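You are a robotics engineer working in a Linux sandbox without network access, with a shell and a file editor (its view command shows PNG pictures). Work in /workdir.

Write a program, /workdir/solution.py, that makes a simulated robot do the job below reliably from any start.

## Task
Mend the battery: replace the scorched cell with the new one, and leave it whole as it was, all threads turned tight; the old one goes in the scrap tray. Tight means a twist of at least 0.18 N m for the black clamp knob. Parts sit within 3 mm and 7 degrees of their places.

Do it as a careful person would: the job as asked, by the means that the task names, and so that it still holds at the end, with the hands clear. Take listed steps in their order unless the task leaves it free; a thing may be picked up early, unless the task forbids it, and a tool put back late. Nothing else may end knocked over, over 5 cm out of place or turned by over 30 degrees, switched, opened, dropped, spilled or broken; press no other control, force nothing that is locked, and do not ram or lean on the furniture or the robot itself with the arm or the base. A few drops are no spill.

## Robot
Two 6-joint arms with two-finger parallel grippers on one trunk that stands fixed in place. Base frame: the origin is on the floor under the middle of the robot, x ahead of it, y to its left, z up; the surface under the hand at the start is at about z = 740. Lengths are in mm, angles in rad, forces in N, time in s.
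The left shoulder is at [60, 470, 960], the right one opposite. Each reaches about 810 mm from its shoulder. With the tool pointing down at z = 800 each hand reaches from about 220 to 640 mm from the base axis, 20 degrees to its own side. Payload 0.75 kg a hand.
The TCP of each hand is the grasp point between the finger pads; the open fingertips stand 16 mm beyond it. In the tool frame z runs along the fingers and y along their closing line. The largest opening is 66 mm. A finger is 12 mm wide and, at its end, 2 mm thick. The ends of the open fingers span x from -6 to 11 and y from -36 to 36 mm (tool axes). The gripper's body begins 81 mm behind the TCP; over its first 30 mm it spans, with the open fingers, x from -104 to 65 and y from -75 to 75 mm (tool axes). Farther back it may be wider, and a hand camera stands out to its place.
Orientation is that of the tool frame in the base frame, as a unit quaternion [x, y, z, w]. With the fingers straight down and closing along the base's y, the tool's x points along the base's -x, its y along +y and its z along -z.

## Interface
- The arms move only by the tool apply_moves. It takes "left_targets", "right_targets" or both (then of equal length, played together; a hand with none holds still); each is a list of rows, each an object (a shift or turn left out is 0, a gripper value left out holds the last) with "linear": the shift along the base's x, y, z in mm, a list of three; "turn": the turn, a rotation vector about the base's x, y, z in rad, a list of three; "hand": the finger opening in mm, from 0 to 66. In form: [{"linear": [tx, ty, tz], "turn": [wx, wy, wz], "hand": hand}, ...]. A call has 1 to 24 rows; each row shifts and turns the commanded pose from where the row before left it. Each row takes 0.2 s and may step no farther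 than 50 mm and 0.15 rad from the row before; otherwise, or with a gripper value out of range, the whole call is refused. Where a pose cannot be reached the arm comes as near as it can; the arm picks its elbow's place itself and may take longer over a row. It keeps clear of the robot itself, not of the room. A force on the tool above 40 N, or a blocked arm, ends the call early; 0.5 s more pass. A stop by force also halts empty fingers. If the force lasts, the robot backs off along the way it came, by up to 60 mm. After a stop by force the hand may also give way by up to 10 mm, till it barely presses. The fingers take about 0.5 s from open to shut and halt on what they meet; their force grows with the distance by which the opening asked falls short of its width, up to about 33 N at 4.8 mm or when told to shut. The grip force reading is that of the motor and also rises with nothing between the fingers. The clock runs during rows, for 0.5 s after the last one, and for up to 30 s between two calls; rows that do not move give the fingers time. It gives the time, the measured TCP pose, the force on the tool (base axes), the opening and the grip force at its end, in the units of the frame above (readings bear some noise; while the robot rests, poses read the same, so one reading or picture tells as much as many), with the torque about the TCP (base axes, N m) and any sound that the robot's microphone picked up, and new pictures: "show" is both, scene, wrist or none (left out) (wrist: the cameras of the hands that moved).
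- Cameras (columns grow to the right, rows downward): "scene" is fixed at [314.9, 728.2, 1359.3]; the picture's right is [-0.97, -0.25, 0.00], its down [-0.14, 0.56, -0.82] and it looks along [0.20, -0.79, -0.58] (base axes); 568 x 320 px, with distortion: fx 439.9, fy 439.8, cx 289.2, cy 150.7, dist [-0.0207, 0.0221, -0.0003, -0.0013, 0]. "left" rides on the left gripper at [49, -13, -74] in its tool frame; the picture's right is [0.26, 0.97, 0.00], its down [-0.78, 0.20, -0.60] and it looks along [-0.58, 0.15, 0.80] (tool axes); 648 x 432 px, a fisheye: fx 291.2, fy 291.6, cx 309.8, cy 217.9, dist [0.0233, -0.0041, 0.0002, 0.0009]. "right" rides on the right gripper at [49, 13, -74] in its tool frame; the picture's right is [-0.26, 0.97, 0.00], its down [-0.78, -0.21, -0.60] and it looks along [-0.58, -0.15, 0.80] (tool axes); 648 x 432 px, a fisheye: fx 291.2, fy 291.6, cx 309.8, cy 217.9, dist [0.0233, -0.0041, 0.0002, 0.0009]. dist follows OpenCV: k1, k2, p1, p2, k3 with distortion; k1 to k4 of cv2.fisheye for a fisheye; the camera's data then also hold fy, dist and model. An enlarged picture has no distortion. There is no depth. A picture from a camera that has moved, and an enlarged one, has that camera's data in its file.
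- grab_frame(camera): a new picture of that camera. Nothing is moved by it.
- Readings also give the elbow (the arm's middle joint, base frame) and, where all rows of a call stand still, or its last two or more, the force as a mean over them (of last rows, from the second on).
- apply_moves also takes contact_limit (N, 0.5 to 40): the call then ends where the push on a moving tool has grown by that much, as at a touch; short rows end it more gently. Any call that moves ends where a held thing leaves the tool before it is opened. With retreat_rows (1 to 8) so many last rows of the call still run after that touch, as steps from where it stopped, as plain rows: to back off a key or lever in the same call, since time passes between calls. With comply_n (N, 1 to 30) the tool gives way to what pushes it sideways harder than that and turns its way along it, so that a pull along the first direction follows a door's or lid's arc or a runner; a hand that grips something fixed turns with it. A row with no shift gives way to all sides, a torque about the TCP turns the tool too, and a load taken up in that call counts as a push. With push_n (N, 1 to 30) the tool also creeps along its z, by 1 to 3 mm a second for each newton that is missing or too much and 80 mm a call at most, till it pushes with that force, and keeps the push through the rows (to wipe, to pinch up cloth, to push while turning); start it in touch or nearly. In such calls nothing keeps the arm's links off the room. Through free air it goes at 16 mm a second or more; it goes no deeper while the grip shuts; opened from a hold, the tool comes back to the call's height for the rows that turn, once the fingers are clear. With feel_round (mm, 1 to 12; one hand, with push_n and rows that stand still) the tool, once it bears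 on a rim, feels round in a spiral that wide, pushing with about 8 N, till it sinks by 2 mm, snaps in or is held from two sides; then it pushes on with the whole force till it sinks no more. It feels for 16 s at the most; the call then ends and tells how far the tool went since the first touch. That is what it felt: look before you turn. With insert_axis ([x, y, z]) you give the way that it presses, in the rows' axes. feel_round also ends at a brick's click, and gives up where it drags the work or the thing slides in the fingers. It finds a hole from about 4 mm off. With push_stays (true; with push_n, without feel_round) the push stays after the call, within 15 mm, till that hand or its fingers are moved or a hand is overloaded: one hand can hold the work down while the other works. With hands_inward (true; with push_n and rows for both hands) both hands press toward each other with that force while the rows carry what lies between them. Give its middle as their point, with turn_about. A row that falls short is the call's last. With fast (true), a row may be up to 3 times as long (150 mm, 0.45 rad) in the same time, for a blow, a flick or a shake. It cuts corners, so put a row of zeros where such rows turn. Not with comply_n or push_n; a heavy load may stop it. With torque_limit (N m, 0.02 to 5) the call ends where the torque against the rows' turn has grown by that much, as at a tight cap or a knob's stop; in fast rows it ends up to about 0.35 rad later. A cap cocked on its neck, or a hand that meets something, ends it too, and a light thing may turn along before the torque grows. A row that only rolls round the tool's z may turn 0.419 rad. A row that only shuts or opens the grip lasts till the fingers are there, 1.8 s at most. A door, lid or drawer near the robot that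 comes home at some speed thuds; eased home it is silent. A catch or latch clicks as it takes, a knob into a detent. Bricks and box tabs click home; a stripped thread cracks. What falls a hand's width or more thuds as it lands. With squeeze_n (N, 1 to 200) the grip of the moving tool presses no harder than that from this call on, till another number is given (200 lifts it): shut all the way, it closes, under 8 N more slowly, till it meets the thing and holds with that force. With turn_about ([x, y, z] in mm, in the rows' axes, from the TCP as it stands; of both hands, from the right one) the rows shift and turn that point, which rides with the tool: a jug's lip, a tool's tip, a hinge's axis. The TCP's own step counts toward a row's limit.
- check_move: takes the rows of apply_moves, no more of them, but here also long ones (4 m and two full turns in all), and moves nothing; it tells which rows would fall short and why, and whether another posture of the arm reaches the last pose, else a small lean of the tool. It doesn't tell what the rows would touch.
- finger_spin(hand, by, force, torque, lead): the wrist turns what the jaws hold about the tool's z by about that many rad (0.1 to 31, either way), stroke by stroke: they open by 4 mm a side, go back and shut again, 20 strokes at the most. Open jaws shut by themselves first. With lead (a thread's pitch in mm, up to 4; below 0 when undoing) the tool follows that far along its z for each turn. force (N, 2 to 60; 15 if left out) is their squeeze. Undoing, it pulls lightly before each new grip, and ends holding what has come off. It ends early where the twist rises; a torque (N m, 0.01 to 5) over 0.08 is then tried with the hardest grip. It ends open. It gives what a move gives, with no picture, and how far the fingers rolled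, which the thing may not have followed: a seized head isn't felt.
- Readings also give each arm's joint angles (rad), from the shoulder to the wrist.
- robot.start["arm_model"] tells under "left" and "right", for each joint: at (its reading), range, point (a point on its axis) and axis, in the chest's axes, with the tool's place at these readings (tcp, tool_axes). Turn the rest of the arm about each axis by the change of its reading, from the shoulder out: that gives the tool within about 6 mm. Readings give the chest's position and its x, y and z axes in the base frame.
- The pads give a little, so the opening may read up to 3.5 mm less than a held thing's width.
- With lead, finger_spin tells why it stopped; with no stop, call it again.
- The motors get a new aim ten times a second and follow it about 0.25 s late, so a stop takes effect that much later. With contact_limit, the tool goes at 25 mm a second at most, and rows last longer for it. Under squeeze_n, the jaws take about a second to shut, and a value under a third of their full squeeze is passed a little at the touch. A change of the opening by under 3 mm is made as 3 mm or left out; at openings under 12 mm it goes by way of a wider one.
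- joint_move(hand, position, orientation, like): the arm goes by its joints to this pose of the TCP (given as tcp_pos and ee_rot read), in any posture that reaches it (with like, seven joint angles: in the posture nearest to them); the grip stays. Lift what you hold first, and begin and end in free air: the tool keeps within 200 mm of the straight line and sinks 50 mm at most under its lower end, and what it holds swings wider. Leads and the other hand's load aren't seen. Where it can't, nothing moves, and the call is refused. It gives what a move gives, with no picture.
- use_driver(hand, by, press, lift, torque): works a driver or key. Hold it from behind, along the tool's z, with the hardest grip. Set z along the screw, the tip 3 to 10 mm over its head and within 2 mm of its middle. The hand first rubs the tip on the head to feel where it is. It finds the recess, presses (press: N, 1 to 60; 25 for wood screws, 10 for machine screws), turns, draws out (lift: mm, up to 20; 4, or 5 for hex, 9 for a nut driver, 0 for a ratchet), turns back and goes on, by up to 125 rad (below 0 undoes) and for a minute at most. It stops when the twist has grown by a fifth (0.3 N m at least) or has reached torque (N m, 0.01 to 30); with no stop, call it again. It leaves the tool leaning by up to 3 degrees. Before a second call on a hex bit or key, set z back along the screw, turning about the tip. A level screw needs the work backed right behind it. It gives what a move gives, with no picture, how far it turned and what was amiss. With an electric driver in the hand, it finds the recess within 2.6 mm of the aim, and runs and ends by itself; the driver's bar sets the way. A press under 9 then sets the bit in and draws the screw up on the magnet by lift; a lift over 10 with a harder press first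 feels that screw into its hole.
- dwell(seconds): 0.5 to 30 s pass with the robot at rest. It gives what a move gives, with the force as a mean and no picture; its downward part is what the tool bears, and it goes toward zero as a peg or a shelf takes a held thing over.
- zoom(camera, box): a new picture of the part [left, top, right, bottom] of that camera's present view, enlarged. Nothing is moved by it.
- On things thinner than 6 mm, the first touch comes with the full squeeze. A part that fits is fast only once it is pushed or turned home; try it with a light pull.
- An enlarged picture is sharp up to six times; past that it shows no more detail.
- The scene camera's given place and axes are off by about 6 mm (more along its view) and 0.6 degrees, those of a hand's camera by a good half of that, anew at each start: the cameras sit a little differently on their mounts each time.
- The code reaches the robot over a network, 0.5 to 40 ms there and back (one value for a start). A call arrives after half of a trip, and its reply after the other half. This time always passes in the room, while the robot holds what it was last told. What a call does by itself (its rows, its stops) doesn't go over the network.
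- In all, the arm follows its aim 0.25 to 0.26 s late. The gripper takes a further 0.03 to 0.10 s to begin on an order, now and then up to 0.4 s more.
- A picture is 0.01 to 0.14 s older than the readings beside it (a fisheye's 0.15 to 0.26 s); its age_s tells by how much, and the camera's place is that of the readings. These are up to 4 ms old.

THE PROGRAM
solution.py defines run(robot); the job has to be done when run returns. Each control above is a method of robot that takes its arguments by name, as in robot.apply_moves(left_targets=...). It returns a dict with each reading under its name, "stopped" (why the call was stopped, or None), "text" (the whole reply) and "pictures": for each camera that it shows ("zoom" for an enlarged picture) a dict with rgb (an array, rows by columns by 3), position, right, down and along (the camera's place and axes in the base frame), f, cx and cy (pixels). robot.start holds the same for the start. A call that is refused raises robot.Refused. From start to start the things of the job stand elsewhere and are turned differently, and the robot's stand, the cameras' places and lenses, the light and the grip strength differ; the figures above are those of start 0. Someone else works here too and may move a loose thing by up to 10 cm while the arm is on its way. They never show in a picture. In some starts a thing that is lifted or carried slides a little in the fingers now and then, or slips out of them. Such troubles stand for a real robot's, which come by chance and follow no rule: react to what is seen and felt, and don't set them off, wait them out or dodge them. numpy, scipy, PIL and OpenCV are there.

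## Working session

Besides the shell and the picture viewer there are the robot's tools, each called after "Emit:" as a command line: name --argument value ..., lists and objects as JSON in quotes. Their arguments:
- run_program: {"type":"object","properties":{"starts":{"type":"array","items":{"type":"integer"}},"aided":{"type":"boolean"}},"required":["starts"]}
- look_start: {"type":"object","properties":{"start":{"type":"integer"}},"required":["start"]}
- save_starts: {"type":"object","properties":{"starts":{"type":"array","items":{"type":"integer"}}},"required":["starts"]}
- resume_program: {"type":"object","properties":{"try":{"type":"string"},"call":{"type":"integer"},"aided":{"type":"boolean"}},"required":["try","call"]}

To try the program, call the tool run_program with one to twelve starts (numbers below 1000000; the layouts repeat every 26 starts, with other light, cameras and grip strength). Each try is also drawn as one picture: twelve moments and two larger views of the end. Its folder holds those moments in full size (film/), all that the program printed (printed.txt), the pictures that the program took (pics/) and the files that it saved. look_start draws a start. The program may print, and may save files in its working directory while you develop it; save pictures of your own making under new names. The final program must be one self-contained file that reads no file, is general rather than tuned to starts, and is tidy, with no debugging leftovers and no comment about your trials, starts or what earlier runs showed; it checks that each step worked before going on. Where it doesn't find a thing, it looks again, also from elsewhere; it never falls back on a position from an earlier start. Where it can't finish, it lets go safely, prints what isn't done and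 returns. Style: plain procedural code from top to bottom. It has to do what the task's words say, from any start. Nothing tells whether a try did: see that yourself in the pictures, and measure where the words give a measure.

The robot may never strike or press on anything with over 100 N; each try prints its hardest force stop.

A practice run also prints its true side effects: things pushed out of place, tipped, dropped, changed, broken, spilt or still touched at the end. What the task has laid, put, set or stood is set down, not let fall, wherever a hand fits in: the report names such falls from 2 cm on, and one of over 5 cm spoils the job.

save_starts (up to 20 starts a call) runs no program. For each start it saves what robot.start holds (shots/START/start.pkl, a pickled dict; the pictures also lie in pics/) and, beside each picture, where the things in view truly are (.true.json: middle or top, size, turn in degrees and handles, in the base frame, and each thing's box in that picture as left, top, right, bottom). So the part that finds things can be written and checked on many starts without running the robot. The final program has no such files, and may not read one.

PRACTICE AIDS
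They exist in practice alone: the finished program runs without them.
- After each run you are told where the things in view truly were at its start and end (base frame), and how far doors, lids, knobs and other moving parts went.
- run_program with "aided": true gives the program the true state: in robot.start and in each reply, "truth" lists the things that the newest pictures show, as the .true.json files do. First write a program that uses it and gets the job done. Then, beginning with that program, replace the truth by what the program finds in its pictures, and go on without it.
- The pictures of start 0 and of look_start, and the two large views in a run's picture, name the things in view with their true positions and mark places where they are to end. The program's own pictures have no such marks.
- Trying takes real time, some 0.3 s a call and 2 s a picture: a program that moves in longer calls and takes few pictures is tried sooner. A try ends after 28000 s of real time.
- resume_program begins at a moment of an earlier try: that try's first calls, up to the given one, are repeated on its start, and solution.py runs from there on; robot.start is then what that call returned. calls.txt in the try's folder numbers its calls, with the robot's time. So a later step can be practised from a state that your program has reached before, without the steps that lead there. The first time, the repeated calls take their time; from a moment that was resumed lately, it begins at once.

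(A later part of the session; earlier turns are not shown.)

Emit:
run_program --starts '[27,29,32,33,34,37,38,39,41,42,44,45]'

```text
start 27: the program ran to its end; ended at 709 s after 507 calls; force stops 1, the hardest at 41 N; side effects: none; picture: runs/018_start27/film.png
truly, at the start (base frame, mm): green cell middle [484.0, 69.0, 782.0], turned -90.0 degrees; green cell middle [484.0, 41.0, 782.0], turned -90.0 degrees; green cell middle [456.0, 69.0, 782.0], turned -90.0 degrees; new cell middle [426.0, 220.0, 772.0], turned -28.0 degrees; blue contact lid middle [470.0, 55.0, 817.0], turned -90.0 degrees; black clamp knob middle [470.0, 55.0, 832.0], turned -90.0 degrees; scorched cell middle [456.0, 41.0, 782.0], turned -90.0 degrees; scrap top [396.0, -99.0, 744.0], turned -107.0 degrees; blue blade fuse middle [468.0, 376.0, 758.0], turned -90.0 degrees; cell stand middle [490.0, 195.0, 750.0], turned -90.0 degrees; green terminal plug middle [520.0, 376.0, 757.0], turned -90.0 degrees; red blade fuse middle [468.0, 428.0, 758.0], turned -90.0 degrees; green terminal plug middle [520.0, 428.0, 757.0], turned 90.0 degrees; orange terminal plug middle [576.0, 376.0, 757.0], turned -90.0 degrees; slotted pad middle [520.0, 428.0, 747.0], turned -90.0 degrees; black relay middle [576.0, 428.0, 762.0], turned 90.0 degrees
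truly, at the end (base frame, mm): green cell middle [484.0, 69.0, 782.0], turned -90.0 degrees; green cell middle [484.0, 41.0, 782.0], turned -88.0 degrees; green cell middle [456.0, 69.0, 782.0], turned -89.0 degrees; new cell middle [456.0, 41.0, 782.0], turned 49.0 degrees; blue contact lid middle [501.0, -44.0, 768.0], turned 104.0 degrees; black clamp knob middle [319.0, 41.0, 748.0], turned -179.0 degrees; scorched cell middle [390.0, -70.0, 776.0], turned 168.0 degrees; scrap top [393.0, -105.0, 744.0], turned -109.0 degrees; blue blade fuse middle [468.0, 376.0, 758.0], turned -90.0 degrees; red blade fuse middle [468.0, 428.0, 758.0], turned -90.0 degrees; green terminal plug middle [520.0, 376.0, 757.0], turned -90.0 degrees; yellow blade fuse middle [468.0, 480.0, 758.0], turned -90.0 degrees; cell stand middle [490.0, 195.0, 750.0], turned -90.0 degrees; green terminal plug middle [520.0, 428.0, 757.0], turned 90.0 degrees; slotted pad middle [520.0, 428.0, 747.0], turned -90.0 degrees; green terminal plug middle [520.0, 480.0, 757.0], turned -90.0 degrees

start 29: the program ran to its end; ended at 635 s after 426 calls; force stops 0; side effects: none; picture: runs/018_start29/film.png
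truly, at the start (base frame, mm): green cell middle [484.0, 119.0, 782.0], turned -90.0 degrees; green cell middle [456.0, 119.0, 782.0], turned -90.0 degrees; new cell middle [311.0, 48.0, 772.0], turned -125.0 degrees; blue contact lid middle [470.0, 105.0, 817.0], turned -90.0 degrees; black clamp knob middle [470.0, 105.0, 832.0], turned -90.0 degrees; scorched cell middle [456.0, 91.0, 782.0], turned -90.0 degrees; scrap top [448.0, -64.0, 744.0], turned -96.0 degrees; cell stand middle [490.0, 245.0, 750.0], turned -90.0 degrees; battery case middle [470.0, 105.0, 790.0], turned -90.0 degrees; blue blade fuse middle [468.0, 426.0, 758.0], turned -90.0 degrees; scrap tray middle [448.0, -64.0, 754.0], turned -96.0 degrees; green terminal plug middle [520.0, 426.0, 757.0], turned -90.0 degrees; red blade fuse middle [468.0, 478.0, 758.0], turned -90.0 degrees; orange terminal plug middle [576.0, 426.0, 757.0], turned -90.0 degrees; slotted pad middle [520.0, 478.0, 747.0], turned -90.0 degrees; yellow blade fuse middle [468.0, 530.0, 758.0], turned -90.0 degrees
truly, at the end (base frame, mm): green cell middle [484.0, 119.0, 782.0], turned -91.0 degrees; green cell middle [484.0, 91.0, 782.0], turned -87.0 degrees; green cell middle [456.0, 119.0, 782.0], turned -90.0 degrees; new cell middle [456.0, 91.0, 782.0], turned -21.0 degrees; blue contact lid middle [470.0, 105.0, 817.0], turned 1.0 degrees; black clamp knob middle [470.0, 105.0, 832.0], turned 144.0 degrees; scorched cell middle [437.0, -31.0, 776.0], turned 174.0 degrees; scrap top [448.0, -64.0, 744.0], turned -96.0 degrees; ball bearing middle [485.0, -355.0, 745.0], turned -90.0 degrees; ball bearing middle [485.0, -285.0, 745.0], turned -90.0 degrees; cell stand middle [490.0, 245.0, 750.0],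 turned -90.0 degrees; red blade fuse middle [468.0, 478.0, 758.0], turned -90.0 degrees; green terminal plug middle [520.0, 426.0, 757.0], turned -90.0 degrees; brass contact ring middle [520.0, -220.0, 744.0], turned -90.0 degrees; yellow blade fuse middle [468.0, 530.0, 758.0], turned -90.0 degrees; brass contact ring middle [555.0, -355.0, 744.0], turned -90.0 degrees

start 32: the program ran to its end; ended at 540 s after 358 calls; force stops 0; side effects: none; picture: runs/018_start32/film.png
truly, at the start (base frame, mm): green cell middle [484.0, 119.0, 782.0], turned -90.0 degrees; green cell middle [484.0, 91.0, 782.0], turned -90.0 degrees; green cell middle [456.0, 119.0, 782.0], turned -90.0 degrees; new cell middle [545.0, 261.0, 772.0], turned -169.0 degrees; blue contact lid middle [470.0, 105.0, 817.0], turned -90.0 degrees; black clamp knob middle [470.0, 105.0, 832.0], turned -90.0 degrees; scorched cell middle [456.0, 91.0, 782.0], turned -90.0 degrees; scrap top [497.0, -65.0, 744.0], turned -87.0 degrees; cell stand middle [490.0, 245.0, 750.0], turned -90.0 degrees; blue blade fuse middle [468.0, 426.0, 758.0], turned -90.0 degrees; green terminal plug middle [520.0, 426.0, 757.0], turned -90.0 degrees; battery case middle [470.0, 105.0, 790.0], turned -90.0 degrees; red blade fuse middle [468.0, 478.0, 758.0], turned -90.0 degrees; orange terminal plug middle [576.0, 426.0, 757.0], turned -90.0 degrees; green terminal plug middle [520.0, 478.0, 757.0], turned 90.0 degrees; slotted pad middle [520.0, 478.0, 747.0], turned -90.0 degrees
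truly, at the end (base frame, mm): green cell middle [484.0, 119.0, 782.0], turned -90.0 degrees; green cell middle [484.0, 91.0, 782.0], turned -90.0 degrees; green cell middle [456.0, 119.0, 782.0], turned -89.0 degrees; new cell middle [456.0, 91.0, 782.0], turned -119.0 degrees; blue contact lid middle [470.0, 105.0, 817.0], turned -88.0 degrees; black clamp knob middle [470.0, 105.0, 832.0], turned 125.0 degrees; scorched cell middle [484.0, -36.0, 776.0], turned -169.0 degrees; scrap top [497.0, -66.0, 744.0], turned -87.0 degrees; blue blade fuse middle [468.0, 426.0, 758.0], turned -90.0 degrees; ball bearing middle [485.0, -355.0, 745.0], turned -90.0 degrees; ball bearing middle [485.0, -285.0, 745.0], turned -90.0 degrees; cell stand middle [490.0, 245.0, 750.0], turned -90.0 degrees; red blade fuse middle [468.0, 478.0, 758.0], turned -90.0 degrees; green terminal plug middle [520.0, 426.0, 757.0], turned -90.0 degrees; yellow blade fuse middle [468.0, 530.0, 758.0], turned -90.0 degrees; green terminal plug middle [520.0, 478.0, 757.0], turned 90.0 degrees

start 33: the program ran to its end; ended at 545 s after 372 calls; force stops 0; side effects: none; picture: runs/018_start33/film.png
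truly, at the start (base frame, mm): green cell middle [484.0, 69.0, 782.0], turned -90.0 degrees; green cell middle [456.0, 69.0, 782.0], turned -90.0 degrees; new cell middle [349.0, 148.0, 772.0], turned 72.0 degrees; blue contact lid middle [470.0, 55.0, 817.0], turned -90.0 degrees; black clamp knob middle [470.0, 55.0, 832.0], turned -90.0 degrees; scorched cell middle [456.0, 41.0, 782.0], turned -90.0 degrees; scrap top [317.0, -2.0, 744.0], turned 1.0 degrees; cell stand middle [490.0, 195.0, 750.0], turned -90.0 degrees; scrap tray middle [317.0, -2.0, 754.0], turned 1.0 degrees; blue blade fuse middle [468.0, 376.0, 758.0], turned -90.0 degrees; battery case middle [470.0, 55.0, 790.0], turned -90.0 degrees; green terminal plug middle [520.0, 376.0, 757.0], turned -90.0 degrees; red blade fuse middle [468.0, 428.0, 758.0], turned -90.0 degrees; green terminal plug middle [520.0, 428.0, 757.0], turned 90.0 degrees; orange terminal plug middle [576.0, 376.0, 757.0], turned -90.0 degrees; slotted pad middle [520.0, 428.0, 747.0], turned -90.0 degrees
truly, at the end (base frame, mm): green cell middle [479.0, 41.0, 792.0], turned -89.0 degrees; green cell middle [452.0, 68.0, 785.0], turned -89.0 degrees; new cell middle [452.0, 40.0, 785.0], turned 135.0 degrees; blue contact lid middle [457.0, 55.0, 821.0], turned -88.0 degrees; black clamp knob middle [454.0, 55.0, 836.0], turned 165.0 degrees; scorched cell middle [285.0, 13.0, 776.0], turned 161.0 degrees; scrap top [317.0, -2.0, 744.0], turned 1.0 degrees; battery case middle [464.0, 55.0, 796.0], turned -90.0 degrees; cell stand middle [490.0, 195.0, 750.0], turned -90.0 degrees; scrap tray middle [317.0, -2.0, 754.0], turned 1.0 degrees; leaflet middle [712.0, 60.0, 873.0], turned -71.0 degrees; ball bearing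 middle [485.0, -335.0, 745.0], turned -90.0 degrees; ball bearing middle [485.0, -405.0, 745.0], turned -90.0 degrees; brass contact ring middle [520.0, -270.0, 744.0], turned -90.0 degrees; blue blade fuse middle [468.0, 376.0, 758.0], turned -90.0 degrees; green terminal plug middle [520.0, 376.0, 757.0], turned -90.0 degrees

start 34: the program ran to its end; ended at 697 s after 487 calls; force stops 0; side effects: none; picture: runs/018_start34/film.png
truly, at the start (base frame, mm): green cell middle [534.0, 119.0, 782.0], turned -90.0 degrees; green cell middle [506.0, 119.0, 782.0], turned -90.0 degrees; new cell middle [445.0, 203.0, 772.0], turned 36.0 degrees; blue contact lid middle [520.0, 105.0, 817.0], turned -90.0 degrees; black clamp knob middle [520.0, 105.0, 832.0], turned -90.0 degrees; scorched cell middle [506.0, 91.0, 782.0], turned -90.0 degrees; scrap top [635.0, 90.0, 744.0], turned -78.0 degrees; battery case middle [520.0, 105.0, 790.0], turned -90.0 degrees; cell stand middle [540.0, 245.0, 750.0], turned -90.0 degrees; brass contact ring middle [570.0, -220.0, 744.0], turned -90.0 degrees; ball bearing middle [535.0, -285.0, 745.0], turned -90.0 degrees; blue blade fuse middle [518.0, 426.0, 758.0], turned -90.0 degrees; scrap tray middle [635.0, 90.0, 754.0], turned -78.0 degrees; blue spacer middle [645.0, -220.0, 744.0], turned -90.0 degrees; brass contact ring middle [605.0, -285.0, 744.0], turned -90.0 degrees; green terminal plug middle [570.0, 426.0, 757.0], turned -90.0 degrees
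truly, at the end (base frame, mm): green cell middle [534.0, 119.0, 782.0], turned -90.0 degrees; green cell middle [533.0, 91.0, 782.0], turned -89.0 degrees; green cell middle [506.0, 119.0, 782.0], turned -89.0 degrees; new cell middle [506.0, 91.0, 782.0], turned 126.0 degrees; blue contact lid middle [519.0, 105.0, 817.0], turned -90.0 degrees; black clamp knob middle [520.0, 105.0, 832.0], turned -120.0 degrees; scorched cell middle [613.0, 115.0, 776.0], turned 162.0 degrees; blue blade fuse middle [518.0, 426.0, 758.0], turned -90.0 degrees; ball bearing middle [535.0, -355.0, 745.0], turned -90.0 degrees; ball bearing middle [535.0, -285.0, 745.0], turned -90.0 degrees; red blade fuse middle [518.0, 478.0, 758.0], turned -90.0 degrees; cell stand middle [540.0, 245.0, 750.0], turned -90.0 degrees; green terminal plug middle [570.0, 426.0, 757.0], turned -90.0 degrees; green terminal plug middle [570.0, 478.0, 757.0], turned 90.0 degrees; brass contact ring middle [570.0, -220.0, 744.0], turned -90.0 degrees; slotted pad middle [570.0, 478.0, 747.0], turned -90.0 degrees

start 37: the program ran to its end; ended at 857 s after 648 calls; force stops 0; side effects: pk scorched is still touched; picture: runs/018_start37/film.png
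truly, at the start (base frame, mm): green cell middle [484.0, 119.0, 782.0], turned -90.0 degrees; green cell middle [456.0, 119.0, 782.0], turned -90.0 degrees; new cell middle [409.0, 226.0, 772.0], turned -126.0 degrees; blue contact lid middle [470.0, 105.0, 817.0], turned -90.0 degrees; black clamp knob middle [470.0, 105.0, 832.0], turned -90.0 degrees; scorched cell middle [456.0, 91.0, 782.0], turned -90.0 degrees; scrap top [550.0, -40.0, 744.0], turned -81.0 degrees; cell stand middle [490.0, 245.0, 750.0], turned -90.0 degrees; blue blade fuse middle [468.0, 426.0, 758.0], turned -90.0 degrees; green terminal plug middle [520.0, 426.0, 757.0], turned -90.0 degrees; battery case middle [470.0, 105.0, 790.0], turned -90.0 degrees; red blade fuse middle [468.0, 478.0, 758.0], turned -90.0 degrees; scrap tray middle [550.0, -40.0, 754.0], turned -81.0 degrees; orange terminal plug middle [576.0, 426.0, 757.0], turned -90.0 degrees; green terminal plug middle [520.0, 478.0, 757.0], turned 90.0 degrees; slotted pad middle [520.0, 478.0, 747.0], turned -90.0 degrees
truly, at the end (base frame, mm): green cell middle [484.0, 119.0, 782.0], turned -90.0 degrees; green cell middle [484.0, 91.0, 782.0], turned -90.0 degrees; green cell middle [456.0, 119.0, 782.0], turned -89.0 degrees; new cell middle [409.0, 226.0, 772.0], turned -126.0 degrees; blue contact lid middle [438.0, 331.0, 747.0], turned -109.0 degrees; black clamp knob middle [599.0, 324.0, 748.0], turned 165.0 degrees; scorched cell middle [352.0, 176.0, 789.0], turned -174.0 degrees; scrap top [550.0, -40.0, 744.0], turned -81.0 degrees; battery case middle [470.0, 105.0, 790.0], turned -90.0 degrees; cell stand middle [490.0, 245.0, 750.0], turned -90.0 degrees; blue blade fuse middle [468.0, 426.0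, 758.0], turned -90.0 degrees; scrap tray middle [550.0, -40.0, 754.0], turned -81.0 degrees; green terminal plug middle [520.0, 426.0, 757.0], turned -90.0 degrees; red blade fuse middle [468.0, 478.0, 758.0], turned -90.0 degrees; orange terminal plug middle [576.0, 426.0, 757.0], turned -90.0 degrees; ball bearing middle [485.0, -355.0, 745.0], turned -90.0 degrees

start 38: the program ran to its end; ended at 685 s after 467 calls; force stops 0; side effects: none; picture: runs/018_start38/film.png
truly, at the start (base frame, mm): green cell middle [534.0, 119.0, 782.0], turned -90.0 degrees; green cell middle [506.0, 119.0, 782.0], turned -90.0 degrees; new cell middle [373.0, 207.0, 772.0], turned 96.0 degrees; blue contact lid middle [520.0, 105.0, 817.0], turned -90.0 degrees; black clamp knob middle [520.0, 105.0, 832.0], turned -90.0 degrees; scorched cell middle [506.0, 91.0, 782.0], turned -90.0 degrees; scrap top [458.0, -40.0, 744.0], turned -94.0 degrees; scrap tray middle [458.0, -40.0, 754.0], turned -94.0 degrees; battery case middle [520.0, 105.0, 790.0], turned -90.0 degrees; cell stand middle [540.0, 245.0, 750.0], turned -90.0 degrees; brass contact ring middle [570.0, -220.0, 744.0], turned -90.0 degrees; ball bearing middle [535.0, -285.0, 745.0], turned -90.0 degrees; blue blade fuse middle [518.0, 426.0, 758.0], turned -90.0 degrees; ball bearing middle [535.0, -355.0, 745.0], turned -90.0 degrees; brass contact ring middle [605.0, -285.0, 744.0], turned -90.0 degrees; blue spacer middle [645.0, -220.0, 744.0], turned -90.0 degrees
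truly, at the end (base frame, mm): green cell middle [534.0, 119.0, 782.0], turned -92.0 degrees; green cell middle [534.0, 91.0, 782.0], turned -91.0 degrees; green cell middle [506.0, 119.0, 782.0], turned -91.0 degrees; new cell middle [506.0, 91.0, 782.0], turned -169.0 degrees; blue contact lid middle [519.0, 105.0, 817.0], turned -89.0 degrees; black clamp knob middle [520.0, 105.0, 832.0], turned 128.0 degrees; scorched cell middle [446.0, -10.0, 776.0], turned 169.0 degrees; scrap top [459.0, -41.0, 744.0], turned -94.0 degrees; blue blade fuse middle [518.0, 426.0, 758.0], turned -90.0 degrees; ball bearing middle [535.0, -355.0, 745.0], turned -90.0 degrees; ball bearing middle [535.0, -285.0, 745.0], turned -90.0 degrees; cell stand middle [540.0, 245.0, 750.0], turned -90.0 degrees; red blade fuse middle [518.0, 478.0, 758.0], turned -90.0 degrees; green terminal plug middle [570.0, 426.0, 757.0], turned -90.0 degrees; yellow blade fuse middle [518.0, 530.0, 758.0], turned -90.0 degrees; brass contact ring middle [570.0, -220.0, 744.0], turned -90.0 degrees

start 39: the program ran to its end; ended at 791 s after 500 calls; force stops 0; side effects: none; picture: runs/018_start39/film.png
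truly, at the start (base frame, mm): green cell middle [484.0, 119.0, 782.0], turned -90.0 degrees; green cell middle [484.0, 91.0, 782.0], turned -90.0 degrees; green cell middle [456.0, 119.0, 782.0], turned -90.0 degrees; new cell middle [543.0, 49.0, 772.0], turned -64.0 degrees; blue contact lid middle [470.0, 105.0, 817.0], turned -90.0 degrees; black clamp knob middle [470.0, 105.0, 832.0], turned -90.0 degrees; scorched cell middle [456.0, 91.0, 782.0], turned -90.0 degrees; scrap top [473.0, -54.0, 744.0], turned -70.0 degrees; cell stand middle [490.0, 245.0, 750.0], turned -90.0 degrees; blue blade fuse middle [468.0, 426.0, 758.0], turned -90.0 degrees; green terminal plug middle [520.0, 426.0, 757.0], turned -90.0 degrees; red blade fuse middle [468.0, 478.0, 758.0], turned -90.0 degrees; battery case middle [470.0, 105.0, 790.0], turned -90.0 degrees; orange terminal plug middle [576.0, 426.0, 757.0], turned -90.0 degrees; scrap tray middle [473.0, -54.0, 754.0], turned -70.0 degrees; slotted pad middle [520.0, 478.0, 747.0], turned -90.0 degrees
truly, at the end (base frame, mm): green cell middle [484.0, 119.0, 782.0], turned -90.0 degrees; green cell middle [484.0, 91.0, 782.0], turned -86.0 degrees; green cell middle [456.0, 119.0, 782.0], turned -94.0 degrees; new cell middle [456.0, 91.0, 782.0], turned 16.0 degrees; blue contact lid middle [470.0, 105.0, 817.0], turned -89.0 degrees; black clamp knob middle [470.0, 105.0, 832.0], turned 130.0 degrees; scorched cell middle [450.0, -32.0, 776.0], turned 178.0 degrees; scrap top [473.0, -54.0, 744.0], turned -70.0 degrees; blue blade fuse middle [468.0, 426.0, 758.0], turned -90.0 degrees; ball bearing middle [485.0, -355.0, 745.0], turned -90.0 degrees; ball bearing middle [485.0, -285.0, 745.0], turned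 -90.0 degrees; red blade fuse middle [468.0, 478.0, 758.0], turned -90.0 degrees; cell stand middle [490.0, 245.0, 750.0], turned -90.0 degrees; green terminal plug middle [520.0, 426.0, 757.0], turned -90.0 degrees; yellow blade fuse middle [468.0, 530.0, 758.0], turned -90.0 degrees; brass contact ring middle [555.0, -355.0, 744.0], turned -90.0 degrees

start 41: the program ran to its end; ended at 659 s after 444 calls; force stops 0; side effects: none; picture: runs/018_start41/film.png
truly, at the start (base frame, mm): green cell middle [484.0, 69.0, 782.0], turned -90.0 degrees; green cell middle [456.0, 69.0, 782.0], turned -90.0 degrees; new cell middle [361.0, 237.0, 772.0], turned 125.0 degrees; blue contact lid middle [470.0, 55.0, 817.0], turned -90.0 degrees; black clamp knob middle [470.0, 55.0, 832.0], turned -90.0 degrees; scrap top [581.0, -30.0, 744.0], turned -86.0 degrees; battery case middle [470.0, 55.0, 790.0], turned -90.0 degrees; cell stand middle [490.0, 195.0, 750.0], turned -90.0 degrees; blue blade fuse middle [468.0, 376.0, 758.0], turned -90.0 degrees; brass contact ring middle [520.0, -270.0, 744.0], turned -90.0 degrees; green terminal plug middle [520.0, 376.0, 757.0], turned -90.0 degrees; ball bearing middle [485.0, -335.0, 745.0], turned -90.0 degrees; red blade fuse middle [468.0, 428.0, 758.0], turned -90.0 degrees; scrap tray middle [581.0, -30.0, 754.0], turned -86.0 degrees; orange terminal plug middle [576.0, 376.0, 757.0], turned -90.0 degrees; green terminal plug middle [520.0, 428.0, 757.0], turned 90.0 degrees
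truly, at the end (base frame, mm): green cell middle [484.0, 69.0, 782.0], turned -90.0 degrees; green cell middle [483.0, 41.0, 782.0], turned -88.0 degrees; green cell middle [456.0, 69.0, 782.0], turned -91.0 degrees; new cell middle [456.0, 41.0, 782.0], turned -152.0 degrees; blue contact lid middle [469.0, 55.0, 817.0], turned -89.0 degrees; black clamp knob middle [470.0, 55.0, 832.0], turned 129.0 degrees; scorched cell middle [566.0, -2.0, 776.0], turned -177.0 degrees; blue blade fuse middle [468.0, 376.0, 758.0], turned -90.0 degrees; red blade fuse middle [468.0, 428.0, 758.0], turned -90.0 degrees; ball bearing middle [485.0, -335.0, 745.0], turned -90.0 degrees; ball bearing middle [485.0, -405.0, 745.0], turned -90.0 degrees; green terminal plug middle [520.0, 376.0, 757.0], turned -90.0 degrees; yellow blade fuse middle [468.0, 480.0, 758.0], turned -90.0 degrees; cell stand middle [490.0, 195.0, 750.0], turned -90.0 degrees; green terminal plug middle [520.0, 428.0, 757.0], turned 90.0 degrees; brass contact ring middle [520.0, -270.0, 744.0], turned -90.0 degrees

start 42: the program ran to its end; ended at 568 s after 383 calls; force stops 0; side effects: none; picture: runs/018_start42/film.png
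truly, at the start (base frame, mm): green cell middle [484.0, 119.0, 782.0], turned -90.0 degrees; green cell middle [456.0, 119.0, 782.0], turned -90.0 degrees; new cell middle [360.0, 19.0, 772.0], turned -148.0 degrees; blue contact lid middle [470.0, 105.0, 817.0], turned -90.0 degrees; black clamp knob middle [470.0, 105.0, 832.0], turned -90.0 degrees; scorched cell middle [456.0, 91.0, 782.0], turned -90.0 degrees; scrap top [467.0, -46.0, 744.0], turned -94.0 degrees; cell stand middle [490.0, 245.0, 750.0], turned -90.0 degrees; battery case middle [470.0, 105.0, 790.0], turned -90.0 degrees; blue blade fuse middle [468.0, 426.0, 758.0], turned -90.0 degrees; scrap tray middle [467.0, -46.0, 754.0], turned -94.0 degrees; green terminal plug middle [520.0, 426.0, 757.0], turned -90.0 degrees; red blade fuse middle [468.0, 478.0, 758.0], turned -90.0 degrees; green terminal plug middle [520.0, 478.0, 757.0], turned 90.0 degrees; orange terminal plug middle [576.0, 426.0, 757.0], turned -90.0 degrees; slotted pad middle [520.0, 478.0, 747.0], turned -90.0 degrees
truly, at the end (base frame, mm): green cell middle [483.0, 119.0, 782.0], turned -89.0 degrees; green cell middle [483.0, 91.0, 782.0], turned -87.0 degrees; green cell middle [455.0, 119.0, 782.0], turned -89.0 degrees; new cell middle [455.0, 91.0, 782.0], turned -46.0 degrees; blue contact lid middle [469.0, 105.0, 817.0], turned -90.0 degrees; black clamp knob middle [470.0, 105.0, 832.0], turned 124.0 degrees; scorched cell middle [457.0, -14.0, 776.0], turned 175.0 degrees; scrap top [467.0, -46.0, 744.0], turned -94.0 degrees; ball bearing middle [485.0, -355.0, 745.0], turned -90.0 degrees; ball bearing middle [485.0, -285.0, 745.0], turned -90.0 degrees; cell stand middle [490.0, 245.0, 750.0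], turned -90.0 degrees; green terminal plug middle [520.0, 426.0, 757.0], turned -90.0 degrees; brass contact ring middle [520.0, -220.0, 744.0], turned -90.0 degrees; slotted pad middle [520.0, 478.0, 747.0], turned -90.0 degrees; brass contact ring middle [555.0, -355.0, 744.0], turned -90.0 degrees; brass contact ring middle [555.0, -285.0, 744.0], turned -90.0 degrees

start 44: the program ran to its end; ended at 575 s after 377 calls; force stops 0; side effects: none; picture: runs/018_start44/film.png
truly, at the start (base frame, mm): green cell middle [484.0, 119.0, 782.0], turned -90.0 degrees; green cell middle [456.0, 119.0, 782.0], turned -90.0 degrees; new cell middle [366.0, 118.0, 772.0], turned -159.0 degrees; blue contact lid middle [470.0, 105.0, 817.0], turned -90.0 degrees; black clamp knob middle [470.0, 105.0, 832.0], turned -90.0 degrees; scorched cell middle [456.0, 91.0, 782.0], turned -90.0 degrees; scrap top [446.0, -55.0, 744.0], turned -151.0 degrees; scrap tray middle [446.0, -55.0, 754.0], turned -151.0 degrees; battery case middle [470.0, 105.0, 790.0], turned -90.0 degrees; brass contact ring middle [520.0, -220.0, 744.0], turned -90.0 degrees; ball bearing middle [485.0, -285.0, 745.0], turned -90.0 degrees; cell stand middle [490.0, 245.0, 750.0], turned -90.0 degrees; blue spacer middle [595.0, -220.0, 744.0], turned -90.0 degrees; brass contact ring middle [555.0, -285.0, 744.0], turned -90.0 degrees; blue blade fuse middle [468.0, 426.0, 758.0], turned -90.0 degrees; red spacer middle [625.0, -285.0, 744.0], turned -90.0 degrees
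truly, at the end (base frame, mm): green cell middle [484.0, 119.0, 782.0], turned -91.0 degrees; green cell middle [484.0, 91.0, 782.0], turned -86.0 degrees; green cell middle [456.0, 119.0, 782.0], turned -91.0 degrees; new cell middle [456.0, 91.0, 782.0], turned -65.0 degrees; blue contact lid middle [469.0, 105.0, 817.0], turned -89.0 degrees; black clamp knob middle [470.0, 105.0, 832.0], turned 129.0 degrees; scorched cell middle [413.0, -60.0, 776.0], turned 168.0 degrees; scrap top [446.0, -55.0, 744.0], turned -151.0 degrees; ball bearing middle [485.0, -355.0, 745.0], turned -90.0 degrees; ball bearing middle [485.0, -285.0, 745.0], turned -90.0 degrees; cell stand middle [490.0, 245.0, 750.0], turned -90.0 degrees; brass contact ring middle [520.0, -220.0, 744.0], turned -90.0 degrees; brass contact ring middle [555.0, -355.0, 744.0], turned -90.0 degrees; brass contact ring middle [555.0, -285.0, 744.0], turned -90.0 degrees; slotted pad middle [520.0, 478.0, 747.0], turned -90.0 degrees; battery case middle [470.0, 105.0, 790.0], turned -91.0 degrees

start 45: the program ran to its end; ended at 565 s after 380 calls; force stops 0; side effects: none; picture: runs/018_start45/film.png
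truly, at the start (base frame, mm): green cell middle [484.0, 91.0, 782.0], turned -90.0 degrees; green cell middle [456.0, 119.0, 782.0], turned -90.0 degrees; new cell middle [556.0, 172.0, 772.0], turned 143.0 degrees; blue contact lid middle [470.0, 105.0, 817.0], turned -90.0 degrees; black clamp knob middle [470.0, 105.0, 832.0], turned -90.0 degrees; scorched cell middle [456.0, 91.0, 782.0], turned -90.0 degrees; scrap top [407.0, -61.0, 744.0], turned -84.0 degrees; cell stand middle [490.0, 245.0, 750.0], turned -90.0 degrees; battery case middle [470.0, 105.0, 790.0], turned -90.0 degrees; scrap tray middle [407.0, -61.0, 754.0], turned -84.0 degrees; blue blade fuse middle [468.0, 426.0, 758.0], turned -90.0 degrees; green terminal plug middle [520.0, 426.0, 757.0], turned -90.0 degrees; red blade fuse middle [468.0, 478.0, 758.0], turned -90.0 degrees; orange terminal plug middle [576.0, 426.0, 757.0], turned -90.0 degrees; brass contact ring middle [520.0, -220.0, 744.0], turned -90.0 degrees; slotted pad middle [520.0, 478.0, 747.0], turned -90.0 degrees
truly, at the end (base frame, mm): green cell middle [484.0, 119.0, 782.0], turned -90.0 degrees; green cell middle [484.0, 91.0, 782.0], turned -87.0 degrees; green cell middle [456.0, 119.0, 782.0], turned -96.0 degrees; new cell middle [456.0, 91.0, 782.0], turned -81.0 degrees; blue contact lid middle [469.0, 105.0, 817.0], turned -89.0 degrees; black clamp knob middle [470.0, 105.0, 832.0], turned 129.0 degrees; scorched cell middle [387.0, -34.0, 776.0], turned 168.0 degrees; scrap top [407.0, -61.0, 744.0], turned -84.0 degrees; blue blade fuse middle [468.0, 426.0, 758.0], turned -90.0 degrees; cell stand middle [490.0, 245.0, 750.0], turned -90.0 degrees; ball bearing middle [485.0, -355.0, 745.0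], turned -90.0 degrees; red blade fuse middle [468.0, 478.0, 758.0], turned -90.0 degrees; ball bearing middle [485.0, -285.0, 745.0], turned -90.0 degrees; green terminal plug middle [520.0, 426.0, 757.0], turned -90.0 degrees; yellow blade fuse middle [468.0, 530.0, 758.0], turned -90.0 degrees; green terminal plug middle [520.0, 478.0, 757.0], turned 90.0 degrees
```

```bash
cd /workdir; dev/sm 018
```

```text
== /workdir/runs/018_start27/printed.txt
!! Trouble: the left arm was stopped: stopped in row 8 (left hand): the held thing left the tool; the commanded pose is now the measured one
!! Trouble: the left arm was stopped: stopped in row 6 (left hand): the force on the tool passed its limit at 41 N (the readings are from after the stop); the commanded pose is now the measured one
!! Trouble: the lid is nowhere to be seen
!! Trouble: the lid is nowhere to be seen
== /workdir/runs/018_start29/printed.txt
!! Trouble: the left arm was stopped: stopped in row 5 (left hand): the held thing left the tool; the commanded pose is now the measured one
!! done
twists [0.25 0.36 0.31 0.33] 0.1
== /workdir/runs/018_start32/printed.txt
!! done
twists [0.26 0.36 0.16 0.28 0.29] 0.095
== /workdir/runs/018_start33/printed.txt
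!! Trouble: the knob isn't on the rod
!! Trouble: the knob isn't on the rod
!! Trouble: the knob isn't on the rod
== /workdir/runs/018_start34/printed.txt
!! Trouble: the left arm was stopped: stopped in row 4 (left hand): the held thing left the tool; the commanded pose is now the measured one
!! done
twists [0.29 0.35 0.23 0.26] 0.08
== /workdir/runs/018_start37/printed.txt
!! Trouble: the old cell can't be got hold of
!! Trouble: the old cell can't be got hold of
!! Trouble: the old cell can't be got hold of
== /workdir/runs/018_start38/printed.txt
!! Trouble: the left arm was stopped: stopped in row 6 (left hand): the held thing left the tool; the commanded pose is now the measured one
!! done
twists [0.22 0.28 0.15 0.3  0.38] 0.1
== /workdir/runs/018_start39/printed.txt
!! Trouble: the fingers don't hold the knob
!! Trouble: the new cell can't be got hold of
!! Trouble: the new cell can't be got hold of
!! done
twists [0.22 0.29 0.26 0.36] 0.095
== /workdir/runs/018_start41/printed.txt
!! done
twists [0.3  0.39 0.36 0.28] 0.07500000000000001
== /workdir/runs/018_start42/printed.txt
!! done
twists [0.29 0.35 0.18 0.36 0.36] 0.09
== /workdir/runs/018_start44/printed.txt
!! done
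twists [0.3  0.36 0.24 0.18 0.26] 0.095
== /workdir/runs/018_start45/printed.txt
!! done
twists [0.28 0.3  0.36 0.36] 0.1
```

```bash
cd /workdir && ls dev && wc -l dev/p*.py && cat dev/p0_head.py dev/p1_geom.py
```

```text
an12.py
an12b.py
an12c.py
an12d.py
an12e.py
an12f.py
an12g.py
an12h.py
base.py
dbg.py
dims.py
ed.py
fish.py
head.py
keys.py
lay.py
lg
mk.py
mont.py
old_p7_job.txt
p0_head.py
p1_geom.py
p2_fit.py
p3_arm.py
p4_look.py
p5_plan.py
p6_find.py
p7_take.py
p8_job.py
plot.py
sc.py
show.py
sm
t1.py
t2.py
t3.py
vis0.py
x1.py
x2.py
x3.py
x4.py
x5.py
   49 dev/p0_head.py
   64 dev/p1_geom.py
  176 dev/p2_fit.py
  245 dev/p3_arm.py
  127 dev/p4_look.py
  120 dev/p5_plan.py
  228 dev/p6_find.py
  162 dev/p7_take.py
  265 dev/p8_job.py
   13 dev/plot.py
 1449 total
"""Mends the battery: knob off, lid off, scorched cell to the scrap tray, new cell in, lid on, knob tight.

Lengths are in mm. Poses are 4 x 4 matrices in a frame that is level with the table and pinned to the battery.
The arms' readings are corrected by fitting the parts' shapes to the pictures of the hand cameras.
"""
import time
from itertools import product

import cv2
import numpy as np
from numpy.linalg import inv, norm
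from scipy.optimize import minimize
from scipy.spatial.transform import Rotation as Rot

HANDS = ("left", "right")
TABLE = 740.0
UP = np.array([0, 0, 1.0])

# A shape is a list of (kind, x, y, half sizes or radius, foot, top). Rings and lines are edges without a body.
CASE_TOP, CELL_SEAT, LID_SEAT, KNOB_SEAT, ROD_TOP = 29.5, 10.0, 70.0, 84.0, 95.0
SOCKETS = [(-14, -14), (-14, 14), (14, -14), (14, 14)]
CASE = [("box", 0, 0, (38.1, 58.1), 0.3, 5.6), ("box", 0, 0, (35, 35), 5.6, 18), ("box", 0, 0, (28, 28), 18, CASE_TOP),
        ("rod", 0, 0, 3, CASE_TOP, ROD_TOP)]
CELL = [("rod", 0, 0, 9.15, 0.4, 63.3), ("ring", 0, 0, 7.05, 64.2, 64.2), ("ring", 0, 0, 3.8, 64.9, 64.9)]
LID = [("box", 0, 0, (28, 28), 0, 14)]
KNOB = [("rod", 0, 0, 14, 5.4, 14.8)]
TRAY = [("box", 0, 0, (60, 45), 0, 28)]
TRAY_FLOOR = 4.0
CELLS = ["old cell", "second cell", "third cell", "fourth cell"]
# The things to handle: shape, height of the TCP over the foot when gripped, width, and opening to come with.
PARTS = {"knob": (KNOB, 22, 28, 39), "lid": (LID, 20, 56, 66), "old cell": (CELL, 54, 18, 30),
         "new cell": (CELL, 54, 18, 30), "tray": (TRAY, None, None, None),
         **{name: (CELL, None, None, None) for name in CELLS[1:]}}
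# The length of the knob's thread, the wrist's turn in one stroke (rad), and the twist that is tight (N m).
THREAD, STROKE, TIGHT = 6.0, 4.5, 0.18

# The middles of the squares of the table's map.
SQUARE = 5
MAP = np.stack(np.meshgrid(np.arange(120, 900, SQUARE), np.arange(-600, 700, SQUARE), [TABLE], indexing="ij"), -1)[:, :, 0]

# Half the dead band that friction gives each joint (rad), and how stiff the joint is (N mm a rad).
BAND = np.array([5.5, 15, 8.2, 3, 1.5, 6]) / 1000
STIFFNESS = np.array([43, 190, 170, 78, 37, 10]) * 1000
# Parts of a hand camera's picture to enlarge.
CLOSE, WIDE = [165, 20, 455, 310], [95, 0, 525, 400]

STATE, ARMS, THINGS = {}, {}, {}


# ---------------------------------------------------------------- frames

def frame(R=np.eye(3), p=(0, 0, 0)):
    T = np.eye(4)
    T[:3, :3], T[:3, 3] = R, p
    return T


def shift(x, y, z):
    return frame(p=(x, y, z))


def turn(axis, degrees):
    return frame(Rot.from_euler(axis, degrees, degrees=True).as_matrix())


def carry(T, points):
    return np.asarray(points, float) @ T[:3, :3].T + T[:3, 3]


def rotvec(T):
    return Rot.from_matrix(T[:3, :3]).as_rotvec()


def nudged(T, move, spin=(0, 0, 0)):
    """T shifted, and turned about its own origin, both in the outer frame's axes."""
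    return frame(Rot.from_rotvec(spin).as_matrix() @ T[:3, :3], T[:3, 3] + move)


def above(T, height):
    return nudged(T, height * UP)


def between(A, B):
    """The shift and the turn that take pose A to pose B."""
    return B[:3, 3] - A[:3, 3], rotvec(B[:3, :3] @ A[:3, :3].T)


def unit(v):
    return v / np.maximum(norm(v, axis=-1, keepdims=True), 1e-9)


def wrap(degrees, period=360):
    return (degrees + period / 2) % period - period / 2


def heading(v):
    return np.degrees(np.arctan2(v[1], v[0]))


def ahead(degrees):
    return np.array([np.cos(np.radians(degrees)), np.sin(np.radians(degrees)), 0])


def swing(a, b):
    """The shortest turn that takes direction a to direction b."""
    cross = np.cross(a, b)
    return unit(cross) * np.arctan2(norm(cross), np.dot(a, b))


def lean(T):
    return np.degrees(np.arccos(np.clip(T[2, 2], -1, 1)))
```

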